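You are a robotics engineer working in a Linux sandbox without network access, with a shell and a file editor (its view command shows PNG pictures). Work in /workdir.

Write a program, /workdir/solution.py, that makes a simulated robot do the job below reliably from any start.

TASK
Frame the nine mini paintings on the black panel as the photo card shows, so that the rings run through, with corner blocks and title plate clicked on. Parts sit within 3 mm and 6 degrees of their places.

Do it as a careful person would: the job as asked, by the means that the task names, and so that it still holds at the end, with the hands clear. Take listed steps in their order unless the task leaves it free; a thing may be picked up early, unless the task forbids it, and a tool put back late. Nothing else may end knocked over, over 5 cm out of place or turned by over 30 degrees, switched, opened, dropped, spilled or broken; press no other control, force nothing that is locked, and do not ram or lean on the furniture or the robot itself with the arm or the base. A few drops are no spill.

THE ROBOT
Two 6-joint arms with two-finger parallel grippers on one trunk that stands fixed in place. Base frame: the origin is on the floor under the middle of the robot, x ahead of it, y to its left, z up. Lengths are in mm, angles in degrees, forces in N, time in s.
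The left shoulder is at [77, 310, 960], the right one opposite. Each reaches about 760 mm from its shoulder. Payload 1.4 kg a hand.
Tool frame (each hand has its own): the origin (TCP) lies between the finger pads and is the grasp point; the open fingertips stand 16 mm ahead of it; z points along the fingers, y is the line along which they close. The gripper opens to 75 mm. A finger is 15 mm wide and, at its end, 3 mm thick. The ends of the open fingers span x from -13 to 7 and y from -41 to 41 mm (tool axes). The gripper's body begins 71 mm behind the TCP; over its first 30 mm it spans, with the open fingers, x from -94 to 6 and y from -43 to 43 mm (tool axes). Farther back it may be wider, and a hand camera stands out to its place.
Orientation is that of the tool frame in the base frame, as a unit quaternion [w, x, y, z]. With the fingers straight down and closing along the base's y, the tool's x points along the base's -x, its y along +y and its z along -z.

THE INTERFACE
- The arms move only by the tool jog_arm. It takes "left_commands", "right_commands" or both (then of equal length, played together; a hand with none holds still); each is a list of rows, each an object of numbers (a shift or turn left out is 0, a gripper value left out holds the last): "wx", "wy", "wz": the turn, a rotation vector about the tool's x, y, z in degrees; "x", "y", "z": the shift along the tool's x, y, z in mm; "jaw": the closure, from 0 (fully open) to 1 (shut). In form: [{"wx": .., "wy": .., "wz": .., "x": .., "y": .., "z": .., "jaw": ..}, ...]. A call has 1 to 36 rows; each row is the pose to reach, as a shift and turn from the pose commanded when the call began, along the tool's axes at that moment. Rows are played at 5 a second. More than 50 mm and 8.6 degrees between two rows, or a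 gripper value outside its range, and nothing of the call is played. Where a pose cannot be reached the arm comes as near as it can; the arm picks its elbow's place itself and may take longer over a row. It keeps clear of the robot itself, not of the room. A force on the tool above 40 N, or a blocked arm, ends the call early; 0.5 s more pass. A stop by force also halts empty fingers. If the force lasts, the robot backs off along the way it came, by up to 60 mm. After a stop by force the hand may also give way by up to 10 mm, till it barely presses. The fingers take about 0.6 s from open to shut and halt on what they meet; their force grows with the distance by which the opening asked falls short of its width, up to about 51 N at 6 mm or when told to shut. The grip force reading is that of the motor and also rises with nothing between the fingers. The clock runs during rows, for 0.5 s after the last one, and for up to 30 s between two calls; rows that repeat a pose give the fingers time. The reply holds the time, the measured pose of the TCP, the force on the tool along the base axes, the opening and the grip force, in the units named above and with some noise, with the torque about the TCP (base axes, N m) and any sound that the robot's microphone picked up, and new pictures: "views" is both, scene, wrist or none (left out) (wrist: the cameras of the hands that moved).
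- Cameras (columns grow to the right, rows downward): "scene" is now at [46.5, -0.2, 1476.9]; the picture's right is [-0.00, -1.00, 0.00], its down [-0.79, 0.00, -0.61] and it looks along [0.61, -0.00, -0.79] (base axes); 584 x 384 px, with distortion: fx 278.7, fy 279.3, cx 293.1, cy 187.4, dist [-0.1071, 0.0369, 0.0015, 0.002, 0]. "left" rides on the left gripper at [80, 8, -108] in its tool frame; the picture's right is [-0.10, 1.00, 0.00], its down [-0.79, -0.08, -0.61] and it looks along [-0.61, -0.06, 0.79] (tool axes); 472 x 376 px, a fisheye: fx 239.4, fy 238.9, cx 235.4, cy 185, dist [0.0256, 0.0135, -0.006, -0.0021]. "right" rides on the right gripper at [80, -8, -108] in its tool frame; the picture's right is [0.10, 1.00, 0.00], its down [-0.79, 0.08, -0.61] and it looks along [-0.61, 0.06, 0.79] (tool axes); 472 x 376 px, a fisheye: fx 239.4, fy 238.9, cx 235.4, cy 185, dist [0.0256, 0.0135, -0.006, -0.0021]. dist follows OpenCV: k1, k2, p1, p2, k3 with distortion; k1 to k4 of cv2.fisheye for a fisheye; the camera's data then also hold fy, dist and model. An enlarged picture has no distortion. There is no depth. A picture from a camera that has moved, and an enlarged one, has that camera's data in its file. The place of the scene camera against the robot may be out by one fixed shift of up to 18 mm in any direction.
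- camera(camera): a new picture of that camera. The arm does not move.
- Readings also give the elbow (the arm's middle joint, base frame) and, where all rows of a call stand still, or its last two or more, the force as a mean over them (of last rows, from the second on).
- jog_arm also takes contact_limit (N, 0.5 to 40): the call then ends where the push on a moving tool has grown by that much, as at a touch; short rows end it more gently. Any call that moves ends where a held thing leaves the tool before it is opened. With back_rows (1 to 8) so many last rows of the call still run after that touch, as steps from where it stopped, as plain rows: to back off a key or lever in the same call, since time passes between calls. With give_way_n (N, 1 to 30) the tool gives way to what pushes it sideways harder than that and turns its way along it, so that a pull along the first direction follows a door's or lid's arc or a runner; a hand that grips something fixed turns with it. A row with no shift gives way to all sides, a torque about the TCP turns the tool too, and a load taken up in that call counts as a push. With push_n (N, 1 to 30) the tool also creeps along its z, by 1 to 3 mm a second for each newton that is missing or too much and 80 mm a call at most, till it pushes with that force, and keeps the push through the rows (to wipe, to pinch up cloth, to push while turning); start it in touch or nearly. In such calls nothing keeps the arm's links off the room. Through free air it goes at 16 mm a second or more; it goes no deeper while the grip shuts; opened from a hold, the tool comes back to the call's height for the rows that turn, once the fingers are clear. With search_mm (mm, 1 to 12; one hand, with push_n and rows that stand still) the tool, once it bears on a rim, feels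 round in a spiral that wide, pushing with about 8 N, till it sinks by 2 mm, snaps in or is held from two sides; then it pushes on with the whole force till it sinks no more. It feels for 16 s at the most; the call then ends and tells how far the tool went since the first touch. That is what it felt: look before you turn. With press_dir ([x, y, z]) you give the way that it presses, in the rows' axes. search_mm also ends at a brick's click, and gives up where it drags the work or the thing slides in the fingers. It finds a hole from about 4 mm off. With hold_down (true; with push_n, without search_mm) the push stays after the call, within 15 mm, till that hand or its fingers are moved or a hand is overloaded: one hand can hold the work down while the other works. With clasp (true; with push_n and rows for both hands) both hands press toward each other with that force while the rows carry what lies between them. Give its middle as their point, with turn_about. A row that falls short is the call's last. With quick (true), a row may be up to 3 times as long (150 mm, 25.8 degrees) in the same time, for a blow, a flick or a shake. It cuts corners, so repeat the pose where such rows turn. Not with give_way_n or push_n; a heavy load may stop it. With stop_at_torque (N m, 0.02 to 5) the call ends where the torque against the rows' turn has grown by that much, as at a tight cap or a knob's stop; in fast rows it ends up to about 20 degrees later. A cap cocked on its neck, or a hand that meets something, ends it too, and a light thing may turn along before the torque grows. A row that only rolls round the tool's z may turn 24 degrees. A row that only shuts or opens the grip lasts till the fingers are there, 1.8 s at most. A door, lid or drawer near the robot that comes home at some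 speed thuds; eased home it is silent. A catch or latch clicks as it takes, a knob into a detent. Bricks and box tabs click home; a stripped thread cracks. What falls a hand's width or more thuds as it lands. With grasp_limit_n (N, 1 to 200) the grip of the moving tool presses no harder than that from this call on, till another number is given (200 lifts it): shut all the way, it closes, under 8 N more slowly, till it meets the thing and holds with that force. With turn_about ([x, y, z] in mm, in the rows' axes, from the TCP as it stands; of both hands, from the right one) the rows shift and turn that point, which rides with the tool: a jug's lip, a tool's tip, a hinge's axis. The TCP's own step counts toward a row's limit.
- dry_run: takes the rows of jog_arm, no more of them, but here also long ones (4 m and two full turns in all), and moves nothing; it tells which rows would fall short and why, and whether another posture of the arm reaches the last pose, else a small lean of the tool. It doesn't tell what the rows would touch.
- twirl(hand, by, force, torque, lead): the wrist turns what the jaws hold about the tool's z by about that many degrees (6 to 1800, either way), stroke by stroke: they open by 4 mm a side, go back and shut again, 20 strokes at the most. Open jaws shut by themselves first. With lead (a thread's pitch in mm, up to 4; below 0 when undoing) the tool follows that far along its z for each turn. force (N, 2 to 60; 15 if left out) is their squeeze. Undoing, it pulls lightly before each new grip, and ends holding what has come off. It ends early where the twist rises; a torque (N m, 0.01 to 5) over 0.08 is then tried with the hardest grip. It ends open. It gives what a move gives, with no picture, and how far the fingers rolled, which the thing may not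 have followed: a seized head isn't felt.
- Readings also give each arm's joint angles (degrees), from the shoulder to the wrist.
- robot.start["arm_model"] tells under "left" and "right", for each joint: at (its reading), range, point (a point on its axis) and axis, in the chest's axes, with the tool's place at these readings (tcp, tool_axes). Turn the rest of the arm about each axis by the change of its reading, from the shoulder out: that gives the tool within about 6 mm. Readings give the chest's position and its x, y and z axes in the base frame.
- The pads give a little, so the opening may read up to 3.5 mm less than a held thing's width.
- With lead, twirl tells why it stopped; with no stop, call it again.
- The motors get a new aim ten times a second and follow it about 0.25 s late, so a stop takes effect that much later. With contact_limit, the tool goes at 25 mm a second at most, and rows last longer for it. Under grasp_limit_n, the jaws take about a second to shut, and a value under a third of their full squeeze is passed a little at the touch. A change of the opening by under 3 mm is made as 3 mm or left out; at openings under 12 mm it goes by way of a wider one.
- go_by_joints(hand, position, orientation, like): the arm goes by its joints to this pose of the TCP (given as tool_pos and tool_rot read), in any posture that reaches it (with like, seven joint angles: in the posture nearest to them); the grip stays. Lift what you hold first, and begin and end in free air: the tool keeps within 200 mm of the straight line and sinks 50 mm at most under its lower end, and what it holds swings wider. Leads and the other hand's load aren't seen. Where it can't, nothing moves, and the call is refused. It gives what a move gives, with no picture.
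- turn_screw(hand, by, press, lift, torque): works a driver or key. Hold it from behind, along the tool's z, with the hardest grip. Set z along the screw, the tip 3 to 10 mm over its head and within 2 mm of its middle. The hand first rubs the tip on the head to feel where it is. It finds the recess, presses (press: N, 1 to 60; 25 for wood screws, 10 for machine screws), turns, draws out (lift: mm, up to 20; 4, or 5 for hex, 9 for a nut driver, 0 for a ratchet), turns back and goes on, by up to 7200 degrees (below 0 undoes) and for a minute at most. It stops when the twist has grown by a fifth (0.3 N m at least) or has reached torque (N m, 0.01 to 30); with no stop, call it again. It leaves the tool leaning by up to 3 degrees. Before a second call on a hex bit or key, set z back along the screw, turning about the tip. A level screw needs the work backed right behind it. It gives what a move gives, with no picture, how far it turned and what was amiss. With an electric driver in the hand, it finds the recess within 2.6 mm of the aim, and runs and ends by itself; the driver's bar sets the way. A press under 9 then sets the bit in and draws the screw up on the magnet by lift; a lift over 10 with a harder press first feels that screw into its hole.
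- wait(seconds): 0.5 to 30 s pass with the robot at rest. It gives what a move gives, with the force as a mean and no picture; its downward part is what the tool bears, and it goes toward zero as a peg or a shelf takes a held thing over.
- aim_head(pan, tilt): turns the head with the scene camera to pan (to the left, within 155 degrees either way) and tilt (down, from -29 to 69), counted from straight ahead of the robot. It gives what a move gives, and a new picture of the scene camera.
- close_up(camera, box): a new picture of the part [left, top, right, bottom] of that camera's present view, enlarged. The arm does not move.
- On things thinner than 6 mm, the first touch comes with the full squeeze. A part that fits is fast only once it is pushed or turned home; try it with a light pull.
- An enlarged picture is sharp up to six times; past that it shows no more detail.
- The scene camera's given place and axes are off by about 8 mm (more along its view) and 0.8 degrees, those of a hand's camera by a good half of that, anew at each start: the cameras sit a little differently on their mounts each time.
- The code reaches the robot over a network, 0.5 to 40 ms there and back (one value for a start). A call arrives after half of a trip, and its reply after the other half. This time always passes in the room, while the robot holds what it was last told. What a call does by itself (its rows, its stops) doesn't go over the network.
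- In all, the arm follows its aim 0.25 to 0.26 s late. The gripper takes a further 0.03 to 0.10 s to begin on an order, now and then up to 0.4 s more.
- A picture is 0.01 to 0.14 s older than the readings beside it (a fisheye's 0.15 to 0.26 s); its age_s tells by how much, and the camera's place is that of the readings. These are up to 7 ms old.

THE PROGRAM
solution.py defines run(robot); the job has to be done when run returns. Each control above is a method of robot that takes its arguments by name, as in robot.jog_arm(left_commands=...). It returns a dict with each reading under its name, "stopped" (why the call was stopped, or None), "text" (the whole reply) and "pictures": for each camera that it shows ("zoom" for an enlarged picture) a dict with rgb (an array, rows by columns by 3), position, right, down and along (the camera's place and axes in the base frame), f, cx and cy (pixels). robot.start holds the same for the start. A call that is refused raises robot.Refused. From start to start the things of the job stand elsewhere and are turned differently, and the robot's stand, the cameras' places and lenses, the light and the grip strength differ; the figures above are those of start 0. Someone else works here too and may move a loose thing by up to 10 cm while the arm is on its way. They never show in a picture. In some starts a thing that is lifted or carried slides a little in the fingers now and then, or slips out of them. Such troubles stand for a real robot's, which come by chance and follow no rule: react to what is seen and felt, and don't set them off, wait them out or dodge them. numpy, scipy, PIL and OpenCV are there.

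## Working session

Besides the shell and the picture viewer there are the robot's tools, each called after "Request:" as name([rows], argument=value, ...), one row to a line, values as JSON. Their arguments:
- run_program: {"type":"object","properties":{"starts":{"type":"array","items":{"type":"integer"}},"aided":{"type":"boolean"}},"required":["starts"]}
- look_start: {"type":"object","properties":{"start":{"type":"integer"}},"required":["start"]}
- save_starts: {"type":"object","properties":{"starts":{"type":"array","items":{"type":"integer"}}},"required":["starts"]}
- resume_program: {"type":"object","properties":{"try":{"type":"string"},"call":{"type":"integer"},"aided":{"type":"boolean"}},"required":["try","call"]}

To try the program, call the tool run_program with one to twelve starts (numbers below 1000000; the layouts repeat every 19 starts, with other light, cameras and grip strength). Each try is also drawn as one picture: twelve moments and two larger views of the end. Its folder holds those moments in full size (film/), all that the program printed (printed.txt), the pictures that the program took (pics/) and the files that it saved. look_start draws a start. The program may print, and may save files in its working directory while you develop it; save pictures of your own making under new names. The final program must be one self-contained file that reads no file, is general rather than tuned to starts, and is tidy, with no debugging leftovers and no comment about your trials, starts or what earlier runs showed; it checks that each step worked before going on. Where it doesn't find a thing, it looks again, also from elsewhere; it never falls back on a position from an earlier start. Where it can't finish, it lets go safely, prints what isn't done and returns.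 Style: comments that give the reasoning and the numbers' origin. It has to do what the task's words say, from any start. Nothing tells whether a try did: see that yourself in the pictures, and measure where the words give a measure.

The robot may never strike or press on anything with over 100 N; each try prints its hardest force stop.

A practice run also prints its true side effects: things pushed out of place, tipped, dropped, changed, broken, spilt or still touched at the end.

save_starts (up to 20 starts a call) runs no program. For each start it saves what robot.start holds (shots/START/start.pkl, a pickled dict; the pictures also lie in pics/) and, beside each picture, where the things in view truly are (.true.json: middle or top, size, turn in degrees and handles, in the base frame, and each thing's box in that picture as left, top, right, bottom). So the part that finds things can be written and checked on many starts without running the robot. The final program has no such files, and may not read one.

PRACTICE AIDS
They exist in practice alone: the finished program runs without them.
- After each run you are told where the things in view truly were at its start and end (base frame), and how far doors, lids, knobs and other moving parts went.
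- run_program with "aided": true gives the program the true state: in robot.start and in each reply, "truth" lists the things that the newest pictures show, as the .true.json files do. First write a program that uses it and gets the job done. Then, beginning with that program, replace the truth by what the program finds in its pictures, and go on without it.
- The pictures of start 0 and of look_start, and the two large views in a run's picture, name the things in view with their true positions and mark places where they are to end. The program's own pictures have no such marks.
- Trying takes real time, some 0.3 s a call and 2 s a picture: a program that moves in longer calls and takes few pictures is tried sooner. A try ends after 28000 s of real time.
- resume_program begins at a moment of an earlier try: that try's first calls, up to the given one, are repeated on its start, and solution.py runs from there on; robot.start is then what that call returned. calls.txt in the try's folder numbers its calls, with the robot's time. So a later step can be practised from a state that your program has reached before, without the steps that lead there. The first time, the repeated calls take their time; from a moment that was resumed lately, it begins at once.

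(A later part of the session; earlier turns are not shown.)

```bash
cd /workdir && ls -la . src dev | head -120 && wc -l src/*.py && cat build.sh
```

```text
.:
total 176
drwxr-xr-x  9 agent agent   4096 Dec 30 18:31 .
drwxr-xr-x 22 root  root    4096 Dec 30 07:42 ..
-rwxr-xr-x  1 agent agent    382 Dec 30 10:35 build.sh
drwxr-xr-x  6 agent agent   4096 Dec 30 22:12 dev
drwxr-xr-x  2 agent agent   4096 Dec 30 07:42 pics
drwxr-xr-x 44 agent agent   4096 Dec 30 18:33 runs
drwxr-xr-x 93 agent agent   4096 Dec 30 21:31 shots
-rw-r--r--  1 agent agent 134783 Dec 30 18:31 solution.py
drwxr-xr-x  2 agent agent   4096 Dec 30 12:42 src
drwxr-xr-x  3 agent agent   4096 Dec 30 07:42 start0
drwxr-xr-x  2 agent agent   4096 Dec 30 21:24 view

dev:
total 113352
drwxr-xr-x 6 agent agent     4096 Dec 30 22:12 .
drwxr-xr-x 9 agent agent     4096 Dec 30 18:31 ..
drwxr-xr-x 2 agent agent     4096 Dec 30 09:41 __pycache__
-rw-r--r-- 1 agent agent     1001 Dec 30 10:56 a1.py
-rw-r--r-- 1 agent agent      919 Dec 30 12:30 a2.py
-rw-r--r-- 1 agent agent      501 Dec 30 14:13 a3.py
-rw-r--r-- 1 agent agent      653 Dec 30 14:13 a4.py
-rw-r--r-- 1 agent agent      423 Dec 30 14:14 a5.py
-rw-r--r-- 1 agent agent      890 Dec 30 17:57 a6.py
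-rw-r--r-- 1 agent agent      964 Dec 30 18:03 a7.py
-rw-r--r-- 1 agent agent     1303 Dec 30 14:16 b1.py
-rw-r--r-- 1 agent agent      327 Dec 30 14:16 b2.py
-rw-r--r-- 1 agent agent      645 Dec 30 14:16 b3.py
-rw-r--r-- 1 agent agent     3270 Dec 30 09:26 base.py
-rw-r--r-- 1 agent agent    75630 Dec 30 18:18 benches.pkl
-rw-r--r-- 1 agent agent     1088 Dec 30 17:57 c1.py
-rw-r--r-- 1 agent agent      461 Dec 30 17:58 c2.py
-rw-r--r-- 1 agent agent      489 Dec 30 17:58 c3.py
-rw-r--r-- 1 agent agent      953 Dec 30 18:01 c4.py
-rw-r--r-- 1 agent agent      734 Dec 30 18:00 c5.py
-rw-r--r-- 1 agent agent      857 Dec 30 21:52 d1.py
-rw-r--r-- 1 agent agent      669 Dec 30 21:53 d2.py
-rw-r--r-- 1 agent agent     2400 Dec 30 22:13 d3.py
-rw-r--r-- 1 agent agent      337 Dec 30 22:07 d4.py
-rw-r--r-- 1 agent agent      320 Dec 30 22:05 d5.py
-rw-r--r-- 1 agent agent     1728 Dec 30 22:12 d6.py
-rw-r--r-- 1 agent agent     5789 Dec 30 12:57 dbg.py
-rw-r--r-- 1 agent agent     2005 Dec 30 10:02 dims.py
-rw-r--r-- 1 agent agent     1615 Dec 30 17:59 e1.py
-rw-r--r-- 1 agent agent     2417 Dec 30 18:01 e2.py
-rw-r--r-- 1 agent agent     4670 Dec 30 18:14 e3.py
-rw-r--r-- 1 agent agent      202 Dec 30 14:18 ed.py
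-rw-r--r-- 1 agent agent     2848 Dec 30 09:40 exp.py
-rw-r--r-- 1 agent agent      609 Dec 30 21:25 f1.py
-rw-r--r-- 1 agent agent      339 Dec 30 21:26 f2.py
-rw-r--r-- 1 agent agent  3262623 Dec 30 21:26 faces.pkl
-rw-r--r-- 1 agent agent     1552 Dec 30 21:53 fin.py
-rw-r--r-- 1 agent agent     1120 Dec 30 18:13 h1.py
-rw-r--r-- 1 agent agent     1744 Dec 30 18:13 h2.py
-rw-r--r-- 1 agent agent      669 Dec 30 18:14 h3.py
-rw-r--r-- 1 agent agent      865 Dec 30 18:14 h4.py
-rw-r--r-- 1 agent agent      831 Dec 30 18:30 h5.py
-rw-r--r-- 1 agent agent 40094729 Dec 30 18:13 holds.pkl
-rw-r--r-- 1 agent agent     1241 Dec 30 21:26 i1.py
-rw-r--r-- 1 agent agent      611 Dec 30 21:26 i2.py
-rw-r--r-- 1 agent agent     1562 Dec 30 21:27 i3.py
-rw-r--r-- 1 agent agent     1458 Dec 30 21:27 i4.py
-rw-r--r-- 1 agent agent    92105 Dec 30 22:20 junk_a.pkl
-rw-r--r-- 1 agent agent   102706 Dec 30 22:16 junk_b.pkl
-rw-r--r-- 1 agent agent      809 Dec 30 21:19 l1.py
-rw-r--r-- 1 agent agent      798 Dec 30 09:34 lib.py
-rw-r--r-- 1 agent agent     1067 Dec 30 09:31 m1.py
-rw-r--r-- 1 agent agent 34793733 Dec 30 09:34 m2.pkl
-rw-r--r-- 1 agent agent     2060 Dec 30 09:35 m2.py
-rw-r--r-- 1 agent agent     1461 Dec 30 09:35 m3.py
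-rw-r--r-- 1 agent agent     1392 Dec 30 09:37 m4.py
-rw-r--r-- 1 agent agent     1775 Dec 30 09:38 m5.py
-rw-r--r-- 1 agent agent     3493 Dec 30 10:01 m6.py
-rw-r--r-- 1 agent agent     1768 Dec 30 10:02 m7.py
-rw-r--r-- 1 agent agent     1845 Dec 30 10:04 m8.py
-rw-r--r-- 1 agent agent     1483 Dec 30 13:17 m9.py
-rw-r--r-- 1 agent agent     1855 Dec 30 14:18 p1.py
-rw-r--r-- 1 agent agent      881 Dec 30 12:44 p2.py
-rw-r--r-- 1 agent agent      373 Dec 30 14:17 p3.py
-rw-r--r-- 1 agent agent 19125359 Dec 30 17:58 plates.pkl
-rw-r--r-- 1 agent agent 18167206 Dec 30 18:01 plates2.pkl
-rw-r--r-- 1 agent agent     1695 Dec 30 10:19 r1.py
-rw-r--r-- 1 agent agent      650 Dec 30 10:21 r2.py
-rw-r--r-- 1 agent agent     2019 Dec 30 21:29 replay.py
-rw-r--r-- 1 agent agent     1211 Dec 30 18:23 s1.py
-rw-r--r-- 1 agent agent      929 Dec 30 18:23 s2.py
-rw-r--r-- 1 agent agent      842 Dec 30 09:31 sheet.py
drwxr-xr-x 2 agent agent     4096 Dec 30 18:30 src_bak_017
drwxr-xr-x 2 agent agent     4096 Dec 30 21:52 src_bak_018
-rw-r--r-- 1 agent agent     2331 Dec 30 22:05 st.py
drwxr-xr-x 2 agent agent     4096 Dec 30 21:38 states
-rw-r--r-- 1 agent agent      970 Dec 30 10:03 sv.py
-rw-r--r-- 1 agent agent      859 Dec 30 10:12 t1.py
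-rw-r--r-- 1 agent agent     2502 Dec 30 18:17 t2.py
-rw-r--r-- 1 agent agent     1580 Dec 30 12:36 t3.py
-rw-r--r-- 1 agent agent      551 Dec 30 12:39 t4.py
-rw-r--r-- 1 agent agent      837 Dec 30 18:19 t5.py
-rwxr-xr-x 1 agent agent      353 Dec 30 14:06 tr.sh
-rwxr-xr-x 1 agent agent      228 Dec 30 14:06 ts.sh
-rw-r--r-- 1 agent agent      661 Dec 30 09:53 v1.py
-rw-r--r-- 1 agent agent      907 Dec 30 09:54 v2.py
-rw-r--r-- 1 agent agent      249 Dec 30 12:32 v3.py
-rw-r--r-- 1 agent agent     1201 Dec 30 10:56 x1.py
-rw-r--r-- 1 agent agent      703 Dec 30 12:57 x2.py

src:
total 152
drwxr-xr-x 2 agent agent  4096 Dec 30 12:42 .
drwxr-xr-x 9 agent agent  4096 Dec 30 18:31 ..
-rw-r--r-- 1 agent agent 11527 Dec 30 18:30 10_geometry.py
-rw-r--r-- 1 agent agent  7586 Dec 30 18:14 15_models.py
-rw-r--r-- 1 agent agent 13354 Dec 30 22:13 20_vision.py
-rw-r--r-- 1 agent agent 14803 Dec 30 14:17 30_arm.py
-rw-r--r-- 1 agent agent  4653 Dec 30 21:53 40_card.py
-rw-r--r-- 1 agent agent 27322 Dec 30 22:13 45_bench.py
-rw-r--r-- 1 agent agent 19441 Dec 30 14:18 50_plan.py
-rw-r--r-- 1 agent agent  2851 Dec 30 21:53 55_head.py
-rw-r--r-- 1 agent agent 23713 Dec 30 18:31 60_hands.py
   260 src/10_geometry.py
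   154 src/15_models.py
   246 src/20_vision.py
   286 src/30_arm.py
    86 src/40_card.py
   480 src/45_bench.py
   347 src/50_plan.py
    56 src/55_head.py
   449 src/60_hands.py
   171 src/70_job.py
  2535 total
#!/bin/sh
# ./build.sh      -> final solution.py ; ./build.sh dbg -> with tracing
cd /workdir
python3 - "$@" <<'P'
import glob,sys
s='\n\n'.join(open(f).read().strip('\n')+'\n' for f in sorted(glob.glob('src/*.py')))
if len(sys.argv)>1:
    s+='\n\nimport time,pickle\n'+open('dev/dbg.py').read()
    for f in sys.argv[2:]: s+='\n'+open(f).read()
open('solution.py','w').write(s)
P
```

```bash
cd /workdir && cat src/10_geometry.py src/15_models.py src/20_vision.py
```

```text
import contextlib
import functools
import itertools
import math

import cv2
import numpy as np
from scipy.optimize import linear_sum_assignment, linprog
from scipy.spatial.transform import Rotation

# ----------------------------------------------------------------------------
# Rigid motions. Poses are 4 x 4 matrices, lengths mm, angles degrees.
# ----------------------------------------------------------------------------

X_AXIS, Y_AXIS, Z_AXIS = np.eye(3)


def pose(rotation=None, position=(0, 0, 0)):
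    result = np.eye(4)
    if rotation is not None:
        result[:3, :3] = rotation
    result[:3, 3] = position
    return result


def inverse(frame):
    back = frame[:3, :3].T
    return pose(back, -back @ frame[:3, 3])


def rotation(vector):
    return cv2.Rodrigues(np.radians(np.asarray(vector, float)))[0]


def rotation_vector(matrix):
    return np.degrees(Rotation.from_matrix(matrix[:3, :3]).as_rotvec())


def shift(x=0.0, y=0.0, z=0.0):
    return pose(None, (x, y, z))


def turn(x=0.0, y=0.0, z=0.0):
    return pose(rotation((x, y, z)))


def turn_about(vector, pivot):
    matrix = rotation(vector)
    return pose(matrix, pivot - matrix @ pivot)


def transform(frame, points):
    """Points in a frame's axes as points outside it; a stack of frames gives a stack of results."""
    if frame.ndim > 2:
        return points @ np.swapaxes(frame[..., :3, :3], -1, -2) + frame[..., None, :3, 3]
    return np.asarray(points, float) @ frame[:3, :3].T + frame[:3, 3]


def length(vector):
    return float(np.linalg.norm(vector))


def unit(vectors):
    return vectors / np.maximum(np.linalg.norm(vectors, axis=-1, keepdims=True), 1e-9)


def angle_between(a, b):
    return math.degrees(math.acos(np.clip(unit(a) @ unit(b), -1, 1)))


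def turn_onto(a, b):
    """Rotation vector of the shortest turn from direction a to direction b."""
    return unit(np.cross(a, b)) * angle_between(a, b)


def apart(a, b):
    """Distance and angle between two poses."""
    cosine = (np.trace(a[:3, :3].T @ b[:3, :3]) - 1) / 2
    return length(a[:3, 3] - b[:3, 3]), math.degrees(math.acos(np.clip(cosine, -1, 1)))


def blend(a, b, share):
    vector = rotation_vector(a[:3, :3].T @ b[:3, :3])
    return pose(a[:3, :3] @ rotation(share * vector), a[:3, 3] + share * (b[:3, 3] - a[:3, 3]))


def heading(direction):
    return math.degrees(math.atan2(direction[1], direction[0]))


# ----------------------------------------------------------------------------
# Shapes: unions of convex solids. One model serves to find a thing's edges in
# a picture, to tell what hides what, and to keep the hands clear of things.
# ----------------------------------------------------------------------------

def rectangle(x, y, z, centre=(0, 0)):
    return np.array([[centre[0] + sx * x / 2, centre[1] + sy * y / 2, z]
                     for sx, sy in ((-1, -1), (1, -1), (1, 1), (-1, 1))])


def circle(diameter, z, centre=(0, 0), corners=12):
    angles = np.arange(corners) * 2 * np.pi / corners
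    # The polygon is drawn to the circle's area, so that it is not seen smaller.
    radius = diameter / 2 / math.sqrt(np.sinc(2 / corners))
    return np.column_stack([centre[0] + radius * np.cos(angles),
                            centre[1] + radius * np.sin(angles), np.full(corners, z)])


class Solid:
    """A convex solid through a stack of like polygons, grown by `rounding`.

    `weight` and `creases` tell how much its outline and its inner edges count in
    a fit; `seams` names the polygons where it only joins another solid.
    """

    def __init__(self, rings, rounding=0.0, creases=0.5, weight=1.0, seams=()):
        self.rings, self.seams, self.corners = rings, seams, np.vstack(rings)
        self.rounding, self.creases, self.weight = rounding, creases, weight
        n, top = len(rings[0]), len(rings) - 1
        faces = [list(range(n)), list(range(top * n, top * n + n))]
        faces += [[k * n + i, k * n + (i + 1) % n, (k + 1) * n + (i + 1) % n, (k + 1) * n + i]
                  for k in range(top) for i in range(n)]
        self.middle = self.corners.mean(axis=0)
        self.radius = np.linalg.norm(self.corners - self.middle, axis=1).max() + rounding
        planes, sides = [], {}
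        for index, face in enumerate(faces):
            points = self.corners[face]
            normal = unit(np.cross(points, np.roll(points, -1, axis=0)).sum(axis=0))
            if normal @ (points[0] - self.middle) < 0:
                normal = -normal
            planes.append([*normal, (points @ normal).max() + rounding])
            for a, b in zip(face, face[1:] + face[:1]):
                sides.setdefault((min(a, b), max(a, b)), []).append(index)
        self.planes = np.array(planes)
        self.edges = np.array([[*ends, *both] for ends, both in sides.items()
                               if ends[0] // n != ends[1] // n or ends[0] // n not in seams])
        self.centres = np.array([self.corners[face].mean(axis=0) for face in faces])

    def breadths(self):
        """How far the two faces at each edge reach from it."""
        starts, ends = self.corners[self.edges[:, 0]], self.corners[self.edges[:, 1]]
        offsets = self.centres[self.edges[:, 2:]] - starts[:, None]
        return 2 * np.linalg.norm(np.cross(offsets, unit(ends - starts)[:, None]), axis=2)

    def distance(self, points):
        """Lower bound of the distance to the solid; below zero inside it."""
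        return (points @ self.planes[:, :3].T - self.planes[:, 3]).max(axis=1)

    def crossed(self, eye, points, margin):
        """Which lines of sight from the eye to the points run through the solid."""
        ahead = (points - eye) @ self.planes[:, :3].T
        room = self.planes[:, 3] + margin - self.planes[:, :3] @ eye
        share = room / np.where(np.abs(ahead) < 1e-9, 1e-9, ahead)
        enter = np.where(ahead <= -1e-9, share, 0).max(axis=1)
        leave = np.where(ahead > -1e-9, share, 1).min(axis=1)
        return enter < leave

    def moved(self, frame, weight):
        return Solid([transform(frame, ring) for ring in self.rings], self.rounding, self.creases, weight, self.seams)

    def hull(self):
        """Corners of the solid with its rounding."""
        return self.corners + self.rounding * np.sign(self.corners - self.middle)


def block(x, y, bottom, top, centre=(0, 0), rounding=0.0, **style):
    x, y = x - 2 * rounding, y - 2 * rounding
    return Solid([rectangle(x, y, bottom + rounding, centre), rectangle(x, y, top - rounding, centre)],
                 rounding, **style)


class Shape:
    """Solids that belong together.

    `lengthwise` is the weight of the edges along x: lowered, a long thing's ends still
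    count. The edges of a `yellow` thing count only where yellow ends; those of a `plain`
    one show no better than creases where its own colour is behind them.
    """

    def __init__(self, *solids, lengthwise=1.0, yellow=False, plain=False):
        self.solids, self.yellow, self.plain = solids, yellow, plain
        self.corners = np.vstack([s.hull() for s in solids])
        self.middles = np.array([s.middle for s in solids])
        self.radii = np.array([s.radius for s in solids])
        self.ends = np.vstack([s.corners[s.edges[:, :2]] for s in solids])
        self.sides = np.vstack([s.planes[s.edges[:, 2:]] for s in solids])
        self.breadths = np.vstack([s.breadths() for s in solids])
        self.owners = np.repeat(np.arange(len(solids)), [len(s.edges) for s in solids])
        self.style = np.array([[s.rounding, s.creases, s.weight] for s in solids])[self.owners]
        self.style[np.abs(unit(self.ends[:, 1] - self.ends[:, 0])[:, 0]) > 0.9, 2] *= lengthwise

    def distance(self, points, beyond=30.0):
        """Distance of each point to the shape, cut off at `beyond`."""
        result = np.full(len(points), beyond)
        low, high = points.min(axis=0), points.max(axis=0)
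        gaps = np.linalg.norm(self.middles - np.clip(self.middles, low, high), axis=1) - self.radii
        for index in np.flatnonzero(gaps < beyond):
            result = np.minimum(result, self.solids[index].distance(points))
        return result

    def hides(self, eye, points, margin, owners=None):
        """Which points the shape hides from the eye. No solid hides the points that it owns."""
        result = np.zeros(len(points), bool)
        rays, offsets = unit(points - eye), self.middles - eye
        miss = (offsets ** 2).sum(axis=1) - np.maximum(rays @ offsets.T, 0) ** 2
        near = miss < (self.radii + 2 * abs(margin)) ** 2
        if owners is not None:
            near[np.arange(len(points)), owners] = False
        for index in np.flatnonzero(near.any(axis=0)):
            some = np.flatnonzero(near[:, index])
            result[some] |= self.solids[index].crossed(eye, points[some], margin)
        return result

    def skin(self, spacing):
        """Points along all edges."""
        points = []
        for solid in self.solids:
            for a, b in solid.hull()[solid.edges[:, :2]]:
                points.append(np.linspace(a, b, math.ceil(length(b - a) / spacing) + 1))
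        return np.unique(np.vstack(points).round(3), axis=0)

    def edges_seen(self, eye, spacing):
        """Points on the edges that face the eye, `spacing` radians apart.

        Gives the points, the edges' directions, their weights, whether they
        belong to a solid's outline, and the direction out of that solid.
        """
        middles = self.ends.mean(axis=1)
        sight = unit(eye - middles)
        facing = np.einsum('ijk,ik->ij', self.sides[:, :, :3], sight)
        outline = (facing > 0).sum(axis=1) == 1
        # A crease is only told from the outline while both of its faces are some way from
        # edge-on or look a few pixels wide, and only shows where they meet at a good angle.
        ranges = np.linalg.norm(eye - middles, axis=1)
        wide = (facing > 0.12) | (facing * self.breadths > 0.5 * spacing * ranges[:, None])
        bend = (self.sides[:, 0, :3] * self.sides[:, 1, :3]).sum(axis=1)
        crease = wide.all(axis=1) & (bend < 0.9) & (self.style[:, 1] > 0)
        keep = np.flatnonzero((outline | crease) & (self.style[:, 2] > 0))
        spans = self.ends[keep, 1] - self.ends[keep, 0]
        seen = np.linalg.norm(np.cross(spans, sight[keep]), axis=1) / ranges[keep]
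        counts = np.clip(np.round(seen / spacing), seen > spacing / 5, 80).astype(int)
        which = np.repeat(np.arange(len(keep)), counts)
        shares = (np.arange(len(which)) - np.repeat(np.cumsum(counts) - counts, counts) + 0.5) / counts[which]
        edge = keep[which]
        points = self.ends[edge, 0] + shares[:, None] * spans[which]
        along = unit(spans[which])
        between = unit(self.sides[edge, :, :3].sum(axis=1))
        across = unit(np.cross(along, eye - points))
        across *= np.sign((across * between).sum(axis=1, keepdims=True) + 1e-9)
        rim = outline[edge]
        points += self.style[edge, :1] * np.where(rim[:, None], across, between)
        if self.plain:
            rim = rim & ~self.hides(eye, points + 0.3 * across + 100 * unit(points - eye), 0.0, self.owners[edge])
        weights = self.style[edge, 2] * np.where(rim, 1, self.style[edge, 1])
        free = np.ones(len(points), bool)
        if len(self.solids) > 1:
            free = ~self.hides(eye, points + 0.3 * across + 0.6 * unit(eye - points), 0.0, self.owners[edge])
        return points[free], along[free], weights[free], rim[free], across[free]


# ----------------------------------------------------------------------------
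# The kit's dimensions, measured on close-ups. A part's origin is the middle of
# its underside; the panel's is on its face under the middle pad, with x to the
# right and y to the top of the picture as the card shows it.
# ----------------------------------------------------------------------------

PANEL_THICKNESS = 11.6
BOARD_THICKNESS = 9.0
PITCH = 64.0            # between the pads
PLINTH_TOP = 7.5        # a painting rests here
BOSS_TOP = 16.4
FRAME_LINE = 111.0      # from the middle to the rails and corner blocks
RAIL_PEGS = 60.0
PEG_TOP = 11.6
PLATE_LINE = -145.0
PLATE_PEGS = 25.0
PLATE_PEG_TOP = 7.0
CELLS = [(column, row) for row in (1, 0, -1) for column in (-1, 0, 1)]


def peg(centre, diameter, top):
    return Solid([circle(diameter, 0, centre), circle(diameter, top - 1.2, centre),
                  circle(diameter - 2.4, top, centre)], creases=0)


def panel_shape():
    solids = [block(256, 288, -PANEL_THICKNESS, 0, (0, -16), rounding=0.8)]
    for cell in CELLS:
        centre = np.array(cell) * PITCH
        solids.append(block(41.4, 41.4, 0, PLINTH_TOP, centre))
        solids.append(Solid([rectangle(32.8, 32.8, PLINTH_TOP, centre), rectangle(32.8, 32.8, 14, centre),
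                             rectangle(29, 29, BOSS_TOP, centre)], creases=0.3))
    for a, b in itertools.product((-1, 1), repeat=2):
        for x, y in ((FRAME_LINE, FRAME_LINE), (RAIL_PEGS, FRAME_LINE), (FRAME_LINE, RAIL_PEGS)):
            solids.append(peg((a * x, b * y), 7.5, PEG_TOP))
    solids += [peg((a * PLATE_PEGS, PLATE_LINE), 5.5, PLATE_PEG_TOP) for a in (-1, 1)]
    return Shape(*solids)


PANEL = panel_shape()
BOARD = Shape(block(260, 300, 0, BOARD_THICKNESS))


class Kind:
    """A kind of part.

    `same` is the turn about its upright axis after which it fits its seat again;
    `entry` how high the boss or peg stands over that seat. `lyings` are the other
    ways in which it can lie; `drops` the ways to let go of it and how it then lies.
    """

    def __init__(self, name, shape, seats, same, entry, squeeze, clicks=False, lyings=(), drops=()):
        self.name, self.shape, self.seats, self.same = name, shape, seats, same
        self.entry, self.squeeze, self.clicks = entry, squeeze, clicks
        self.size = np.ptp(shape.corners, axis=0)
        self.middle = np.array([0, 0, self.size[2] / 2])
        self.skin = shape.skin(4.0)
        self.lyings = [turn(x=angle) for angle in (0, *lyings)]
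        self.drops = [(turn(x=held), turn(x=rest)) for held, rest in ((0, 0), *drops)]


PAINTING = Kind('painting', Shape(block(50, 50, 0, 16, rounding=1.5, creases=0.4)),
                [shift(PITCH * column, PITCH * row, PLINTH_TOP) for column, row in CELLS],
                same=360, entry=BOSS_TOP - PLINTH_TOP, squeeze=25)
# A rail, 20 wide and 26 high, falls back on its foot from a lean of under atan(20 / 26) = 38 degrees.
RAIL = Kind('rail', Shape(block(195, 20, 0, 26, rounding=0.8), lengthwise=0.3),
            [turn(z=90 * k) @ shift(y=FRAME_LINE) for k in range(4)],
            same=180, entry=PEG_TOP, squeeze=40, lyings=[90], drops=[(29, 0), (90, 90), (130, 90)])
# On its side a corner block rests on the edges of its cap and of its stem, 8 degrees off level.
CORNER = Kind('corner block', Shape(block(26, 26, 0, 27, seams=(1,)),
                                    block(34, 34, 26.5, 35, rounding=2.0, creases=0.2), plain=True),
              [turn(z=90 * k) @ shift(FRAME_LINE, FRAME_LINE) for k in range(4)],
< truncated lines 333-385 >
...                for z, back, thick in FINGER]
        solids += [Solid(rings[0:2], weight=0), Solid(rings[1:3], weight=0),
                   Solid(rings[2:4], creases=0, seams=(0, 1)), Solid(rings[3:5], creases=0, seams=(0,))]
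    return solids


def gripper_shape(opening):
    """The fingers and the carriage behind them: what a hand's camera sees of it."""
    return Shape(*finger_solids(opening), block(114, max(opening + 76, 100), -104, -66, (-45, 0), weight=0))


def gripper_points(opening):
    """Points on the gripper, its camera and the wrist, dense at the fingertips."""
    heights, backs, thicks = np.array(FINGER).T
    points = []
    for z in (16, 12, 8, 3, -3, -10, -18, -28, -40, -53, -66):
        back, thick = np.interp(z, heights, backs), np.interp(z, heights, thicks) + 1
        for x in np.linspace(back, FINGER_FRONT + 1, 4 if z > 0 else 6):
            points += [(x, side * (opening / 2 + y), z) for side in (-1, 1) for y in (0, thick)]
    half = max(opening / 2 + 38, 46)
    points += itertools.product(np.linspace(-102, 10, 6), np.linspace(-half, half, 7), (-68, -100))
    for z, radius in ((-135, 32), (-170, 34), (-205, 45), (-245, 45)):
        points += list(circle(2 * radius, z, (-44.5, 0), 8))
    # The camera is a 28 mm cube behind its lens, leaning by 38 degrees, on a stalk.
    cube = np.array(list(itertools.product((-14, 0, 14), (-22, 0, 22), (-14, 14))))
    points += list(transform(shift(90, 0, -122) @ turn(y=-38), cube))
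    points += [(x, 0, -122) for x in (10, 35, 60)]
    return np.array(points, float)


# ----------------------------------------------------------------------------
# Pictures, and fitting a shape's edges to them.
# ----------------------------------------------------------------------------

def given_pose(picture):
    """The camera pose that comes with a picture."""
    u, _, vt = np.linalg.svd(np.array([picture['right'], picture['down'], picture['along']]).T)
    return pose(u @ vt, picture['position'])


def sample(image, pixels):
    flat = pixels.reshape(-1, 2).astype(np.float32)
    rows = -(-len(flat) // 1024)
    padded = np.zeros((rows * 1024, 2), np.float32)
    padded[:len(flat)] = flat
    values = cv2.remap(image, padded.reshape(rows, 1024, 2), None, cv2.INTER_LINEAR,
                       borderMode=cv2.BORDER_REPLICATE)
    return values.reshape(rows * 1024, -1)[:len(flat)].reshape(*pixels.shape[:-1], -1)


class View:
    """A picture, its lens, the camera's pose, and the robot's own parts in it."""

    def __init__(self, picture, camera, screens=()):
        self.image = picture['rgb'].astype(np.float32)
        self.height, self.width = self.image.shape[:2]
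        self.f = picture['f']
        self.focal = np.array([picture['f'], picture.get('fy', picture['f'])])
        self.centre = np.array([picture['cx'], picture['cy']])
        self.lens, self.dist = picture.get('model'), picture.get('dist')
        self.camera = camera
        self.screens = list(screens)  # (shape, pose in the camera's frame, margin)
        self.slopes = {}
        self.explained = np.zeros((self.height, self.width), np.float32)

    def project(self, points):
        local = transform(inverse(self.camera), points)
        flat = local[..., :2] / np.maximum(local[..., 2:], 1e-3)
        square = np.minimum((flat ** 2).sum(axis=-1, keepdims=True), 1e6)
        if self.lens == 'fisheye':
            radius = np.sqrt(square) + 1e-9
            angle = np.minimum(np.arctan(radius), 1.35)
            flat = flat / radius * angle * np.polyval([*self.dist[3::-1], 1], angle ** 2)
        elif self.lens:
            flat = flat * (1 + self.dist[0] * square + self.dist[1] * square ** 2)
        return flat * self.focal + self.centre

    def rays(self, pixels):
        """Lines of sight through pixels of a picture without distortion."""
        flat = (np.asarray(pixels, float) - self.centre) / self.focal
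        return np.concatenate([flat, np.ones_like(flat[..., :1])], axis=-1) @ self.camera[:3, :3].T

    def on_level(self, pixels, z):
        rays, eye = self.rays(pixels), self.camera[:3, 3]
        return eye + rays * (z - eye[2]) / np.minimum(rays[..., 2:], -1e-3)

    def inside(self, pixels, border=3):
        result = ((pixels >= border) & (pixels <= (self.width - 1 - border, self.height - 1 - border))).all(axis=-1)
        if self.lens == 'fisheye':  # its corners are dark beyond about one radian
            result &= np.linalg.norm((pixels - self.centre) / self.focal, axis=-1) < 1.0
        return result

    def hidden(self, points, others=()):
        """Which points lie behind the robot's parts or the (shape, pose) pairs in `others`."""
        eye = self.camera[:3, 3]
        screens = [(s, self.camera @ p, m) for s, p, m in self.screens] + [(s, p, 0.0) for s, p in others]
        result = np.zeros(len(points), bool)
        if len(points):
            # Stopping short keeps a point from being hidden by what it rests on.
            short = points + 1.5 * unit(eye - points)
            for shape, frame, margin in screens:
                back = inverse(frame)
                result |= shape.hides(transform(back, eye), transform(back, short), margin)
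        return result

    def outline(self, shape, frame):
        """The pixels that a shape covers."""
        mask = np.zeros((self.height, self.width), np.uint8)
        for solid in shape.solids:
            corners = np.clip(self.project(transform(frame, solid.hull())), -3000, 3000)
            cv2.fillConvexPoly(mask, cv2.convexHull(np.round(corners * 8).astype(np.int32)), 1, shift=3)
        return mask > 0

    def explain(self, things):
        """Marks the edges of known things. They count little toward anything else."""
        self.explained[:] = 0
        for shape, frame in things:
            edges = Edges(self, shape, frame, [thing for thing in things if thing[1] is not frame], spacing=3.0)
            for (x, y) in np.round(edges.pixels).astype(int):
                self.explained[y - 1:y + 2, x - 1:x + 2] = 1

    def flat(self, frame, width, height, step):
        """The colours of a rectangle about a frame's origin, with its y upward."""
        x, y = (np.arange(step / 2 - side / 2, side / 2, step) for side in (width, height))
        points = transform(frame, np.dstack([*np.meshgrid(x, -y), np.zeros((len(y), len(x)))]))
        pixels = self.project(points)
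        blur = max(0.4 * length(pixels[0, 1] - pixels[0, 0]), 0.3)
        return sample(cv2.GaussianBlur(self.image, (0, 0), blur), pixels)

    def slope(self, blur):
        """Colour gradients, scaled so that a step of one grey level gives one."""
        if blur not in self.slopes:
            smooth = cv2.GaussianBlur(self.image, (0, 0), blur)
            scale = math.sqrt(2 * np.pi * (blur ** 2 + 1)) / 8
            self.slopes[blur] = [cv2.Sobel(smooth, -1, dx, 1 - dx, scale=scale) for dx in (1, 0)]
        return self.slopes[blur]


class Edges:
    """The points on a shape's edges that one view should show."""

    def __init__(self, view, shape, frame, others, spacing=6.0, border=3):
        eye = transform(inverse(frame), view.camera[:3, 3])
        points, along, weights, rim, out = shape.edges_seen(eye, spacing / view.f)
        world = transform(frame, points)
        keep = view.inside(view.project(world), border)
        keep &= (world - view.camera[:3, 3]) @ view.camera[:3, 2] > 10
        keep[keep] = ~view.hidden(world[keep], others)
        self.view, self.points, self.rim = view, world[keep], rim[keep]
        self.yellow, self.pixels = shape.yellow, view.project(self.points)
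        self.weights = weights[keep] * (1 - 0.85 * view.explained[tuple(np.round(self.pixels).astype(int).T[::-1])])
        self.tangents = unit(view.project(self.points + 0.1 * along[keep] @ frame[:3, :3].T) - self.pixels)
        self.normals = self.tangents[:, ::-1] * (1, -1)
        outward = view.project(self.points + 0.1 * out[keep] @ frame[:3, :3].T) - self.pixels
        self.normals *= np.sign((self.normals * outward).sum(axis=1, keepdims=True) + 1e-12)

    def across(self, offsets):
        return self.pixels[:, None] + offsets[None, :, None] * self.normals[:, None]

    def colours(self, offsets):
        line = self.across(offsets)
        return sample(self.view.image, np.stack([line + k * self.tangents[:, None] for k in range(-2, 3)])).mean(axis=0)

    def steps(self, reach):
        """Colour steps across the edges: their offsets in pixels and their clearness, 0 to 1."""
        offsets, colours = np.arange(-reach, reach + 1), self.colours(np.arange(-reach - 2, reach + 3))
        change = np.linalg.norm(colours[:, 2:] - colours[:, :-2], axis=2)
        before, here, after = change[:, :-2], change[:, 1:-1], change[:, 2:]
        peak = (here > before) & (here >= after) & self.view.inside(self.across(offsets), 1)
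        fine = 0.5 * (before - after) / np.minimum(before - 2 * here + after, -1e-6)
        # The grain gives steps of about 6 levels. Sharpening puts a weak echo two
        # pixels beside each strong step; it is no edge.
        echo = here < 0.4 * cv2.dilate(here, np.ones((1, 7), np.uint8))
        clear = here ** 2 / (here ** 2 + 14.0 ** 2)
        if self.yellow:  # hue is blurred over some 3 pixels
            clear *= ramp(tints(self.colours(offsets - 3), self.colours(offsets + 3))[1], 0.05, 0.3)
        return offsets + np.clip(fine, -0.5, 0.5), np.where(peak & ~echo, clear, 0)

    def jacobian(self, pivot):
        """Pixels across each edge for a shift (mm) and a turn about the pivot (degrees)."""
        by_shift = np.column_stack([((self.view.project(self.points + 0.05 * axis) - self.pixels)
                                     * self.normals).sum(axis=1) / 0.05 for axis in np.eye(3)])
        return np.hstack([by_shift, np.radians(np.cross(self.points - pivot, by_shift))])


class Fit:
    """A fitted pose, the share of its edges that was found, and how sure it is."""

    def __init__(self, frame, support=0.0, count=0, covariance=None):
        self.pose, self.support, self.count = frame, support, count
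        self.covariance = np.eye(6) * 1e4 if covariance is None else covariance


def refine(shape, frame, views, spread, others=(), reaches=(10, 5, 3, 3), pivot=None, prior=None):
    """Moves a shape until its edges lie on the pictures' edges.

    `spread` holds how far the prior pose may be off: three shifts and three
    turns about the pivot, along the base axes.
    """
    prior = frame if prior is None else prior
    anchor = transform(inverse(prior), prior[:3, 3] if pivot is None else pivot)
    stiffness = np.diag(1 / np.asarray(spread, float) ** 2)
    result = Fit(frame)
    for reach in reaches:
        seen = [e for e in (Edges(v, shape, frame, others) for v in views) if len(e.points)]
        if sum(len(e.points) for e in seen) < 8:
            return Fit(frame)
        centre = transform(frame, anchor)
        jacobian = np.vstack([e.jacobian(centre) for e in seen])
        weights = np.concatenate([e.weights for e in seen])
        offsets, clear = (np.vstack(part) for part in zip(*(e.steps(reach) for e in seen)))
        drift = np.r_[centre - transform(prior, anchor), rotation_vector(frame[:3, :3] @ prior[:3, :3].T)]
        step, rows = np.zeros(6), np.arange(len(weights))
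        for width in np.geomspace(reach / 1.5, max(0.8, reach / 5), 7):
            misses = offsets - (jacobian @ step)[:, None]
            votes = clear * np.exp(-0.5 * (misses / width) ** 2)
            best = votes.argmax(axis=1)
            # Neighbouring points err together, so each counts as 1.5 px of error.
            trust = weights * votes[rows, best] / max(1.5, width) ** 2
            normal = jacobian.T @ (jacobian * trust[:, None]) + stiffness
            step += np.linalg.solve(normal, jacobian.T @ (trust * misses[rows, best]) - stiffness @ (drift + step))
        frame = shift(*step[:3]) @ turn_about(step[3:], centre) @ frame
        found = (clear * np.exp(-0.5 * ((offsets - (jacobian @ step)[:, None]) / 1.2) ** 2)).max(axis=1)
        result = Fit(frame, float(weights @ found / weights.sum()), len(weights), np.linalg.inv(normal))
    return result


def edge_scores(view, pixels, normals, weights, blur):
    """Mean clearness of the edges across the normals, for each row of pixels."""
    across, down = (sample(s, pixels) for s in view.slope(blur))
    nx, ny = normals[..., :1], normals[..., 1:]
    right = ((across * nx + down * ny) ** 2).sum(axis=-1)
    wrong = ((across * ny - down * nx) ** 2).sum(axis=-1)
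    clear = right / (right + 3 * wrong + 25.0 ** 2) * view.inside(pixels, 1)
    return clear @ weights / weights.sum()


def moved_scores(view, shape, frame, moves, others=(), blur=1.2):
    """How well a shape lies on edges after each of these shifts."""
    edges = Edges(view, shape, frame, others, spacing=4.0)
    if len(edges.points) < 8:
        return np.zeros(len(moves))
    some = slice(None, None, 1 + len(edges.points) // 90)
    return edge_scores(view, view.project(edges.points[some] + moves[:, None]), edges.normals[some], edges.weights[some], blur)


def slide_guesses(shape, frame, view, others, angle, count=3, rolls=(0,), scales=(1,)):
    """Poses that lay the shape on edges when it is slid over the picture by up to `angle`."""
    edges = Edges(view, shape, frame, others, spacing=9.0, border=0)
    if len(edges.points) < 8:
        return [frame]
    some = slice(None, None, 1 + len(edges.points) // 160)
    points, normals, weights = edges.points[some], edges.normals[some], edges.weights[some]
    eye, middle = view.camera[:3, 3], points.mean(axis=0)
    ray = unit(middle - eye)
    first = unit(np.cross(ray, view.camera[:3, 1]))
    second = np.cross(ray, first)
    stride = max(angle / 10, math.degrees(2.5 / view.f))
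    blur = round(min(5.0, max(1.5, 0.6 * math.radians(stride) * view.f)))
    ticks = np.arange(-math.ceil(angle / stride), math.ceil(angle / stride) + 1) * stride
    grid = np.array([(a, b) for a in ticks for b in ticks if math.hypot(a, b) <= angle + stride / 2])
    swings = Rotation.from_rotvec(np.radians(grid @ [first, second])).as_matrix()
    found = []
    for roll, scale in itertools.product(rolls, scales):
        change = shift(*(middle - eye) * (scale - 1)) @ turn_about(ray * roll, eye)
        moved = np.einsum('nij,pj->npi', swings, transform(change, points) - eye) + eye
        scores = edge_scores(view, view.project(moved), normals, weights, blur)
        found += [(scores[i], grid[i], pose(swings[i], eye - swings[i] @ eye) @ change)
                  for i in np.argsort(-scores)[:25]]
    chosen = []
    for _, place, change in sorted(found, key=lambda item: -item[0]):
        if len(chosen) < count and all(length(place - other) > 1.5 * stride for other, _ in chosen):
            chosen.append((place, change))
    return [change @ frame for _, change in chosen]
```

```bash
cd /workdir && sed -n 72,130p src/15_models.py
```

```text
              [turn(z=90 * k) @ shift(FRAME_LINE, FRAME_LINE) for k in range(4)],
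              same=90, entry=PEG_TOP, squeeze=30, clicks=True, lyings=[82, 180], drops=[(82, 82)])
# The title plate is a slab of brass on a dark base. Its label and its gleams make edges 2 mm
# inside its outline, so only that outline counts.
PLATE = Kind('title plate', Shape(block(80, 22, 0, 7.5, weight=0), block(80, 22, 7.5, 12, rounding=0.6, creases=0),
                                  lengthwise=0.6, yellow=True),
             [shift(y=PLATE_LINE)], same=360, entry=PLATE_PEG_TOP, squeeze=30, clicks=True)
KINDS = (PAINTING, PLATE, CORNER, RAIL)

HOLES = Shape(*(Solid([circle(9, z, (x, 0)) for z in (-0.1, 0.1)], creases=0) for x in (-RAIL_PEGS, RAIL_PEGS)))
# The points of a part that have to meet the pegs or the boss.
ENTRIES = {PAINTING: rectangle(33, 33, 0), RAIL: np.outer((-RAIL_PEGS, RAIL_PEGS), X_AXIS),
           CORNER: rectangle(20, 20, 0), PLATE: np.outer((-PLATE_PEGS, PLATE_PEGS), X_AXIS)}


class Part:
    """One part, and what is known of it."""

    def __init__(self, kind, frame, cell=None):
        self.kind, self.shape, self.pose = kind, kind.shape, frame
        self.cell = cell        # a painting's place on the card
        self.grip = None        # the arm and the grasp, while it is held
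        self.seat = None        # the seat that it is on
        self.home = False       # a hand's camera has seen it sit right there
        self.clicked = False
        self.looks = 0          # how often a hand has looked at it on its seat

    def middle(self):
        return transform(self.pose, self.kind.middle)

    def __str__(self):
        return self.kind.name if self.cell is None else f'{self.kind.name} {self.cell + 1}'


# ----------------------------------------------------------------------------
# The gripper in its tool frame, from its data sheet and from pictures of it.
# ----------------------------------------------------------------------------

FULL_OPENING = 75.0
FINGER_TIP = 16.0
FINGER_FRONT = 5.5      # the fingers' straight edge, which faces the camera
# Sections of a finger: z, its back edge in x, its thickness.
FINGER = [(-66, -100, 34), (-44, -54, 21), (-28, -37, 14.1), (-12.2, -28, 7.5), (FINGER_TIP, -7.5, 2.9)]


def slab(x0, x1, y0, y1, z):
    return rectangle(x1 - x0, abs(y1 - y0), z, ((x0 + x1) / 2, (y0 + y1) / 2))


def finger_solids(opening):
    solids = []
    for side in (-1, 1):
        rings = [slab(back, FINGER_FRONT, side * opening / 2, side * (opening / 2 + thick), z)
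                 for z, back, thick in FINGER]
        solids += [Solid(rings[0:2], weight=0), Solid(rings[1:3], weight=0),
                   Solid(rings[2:4], creases=0, seams=(0, 1)), Solid(rings[3:5], creases=0, seams=(0,))]
    return solids
```

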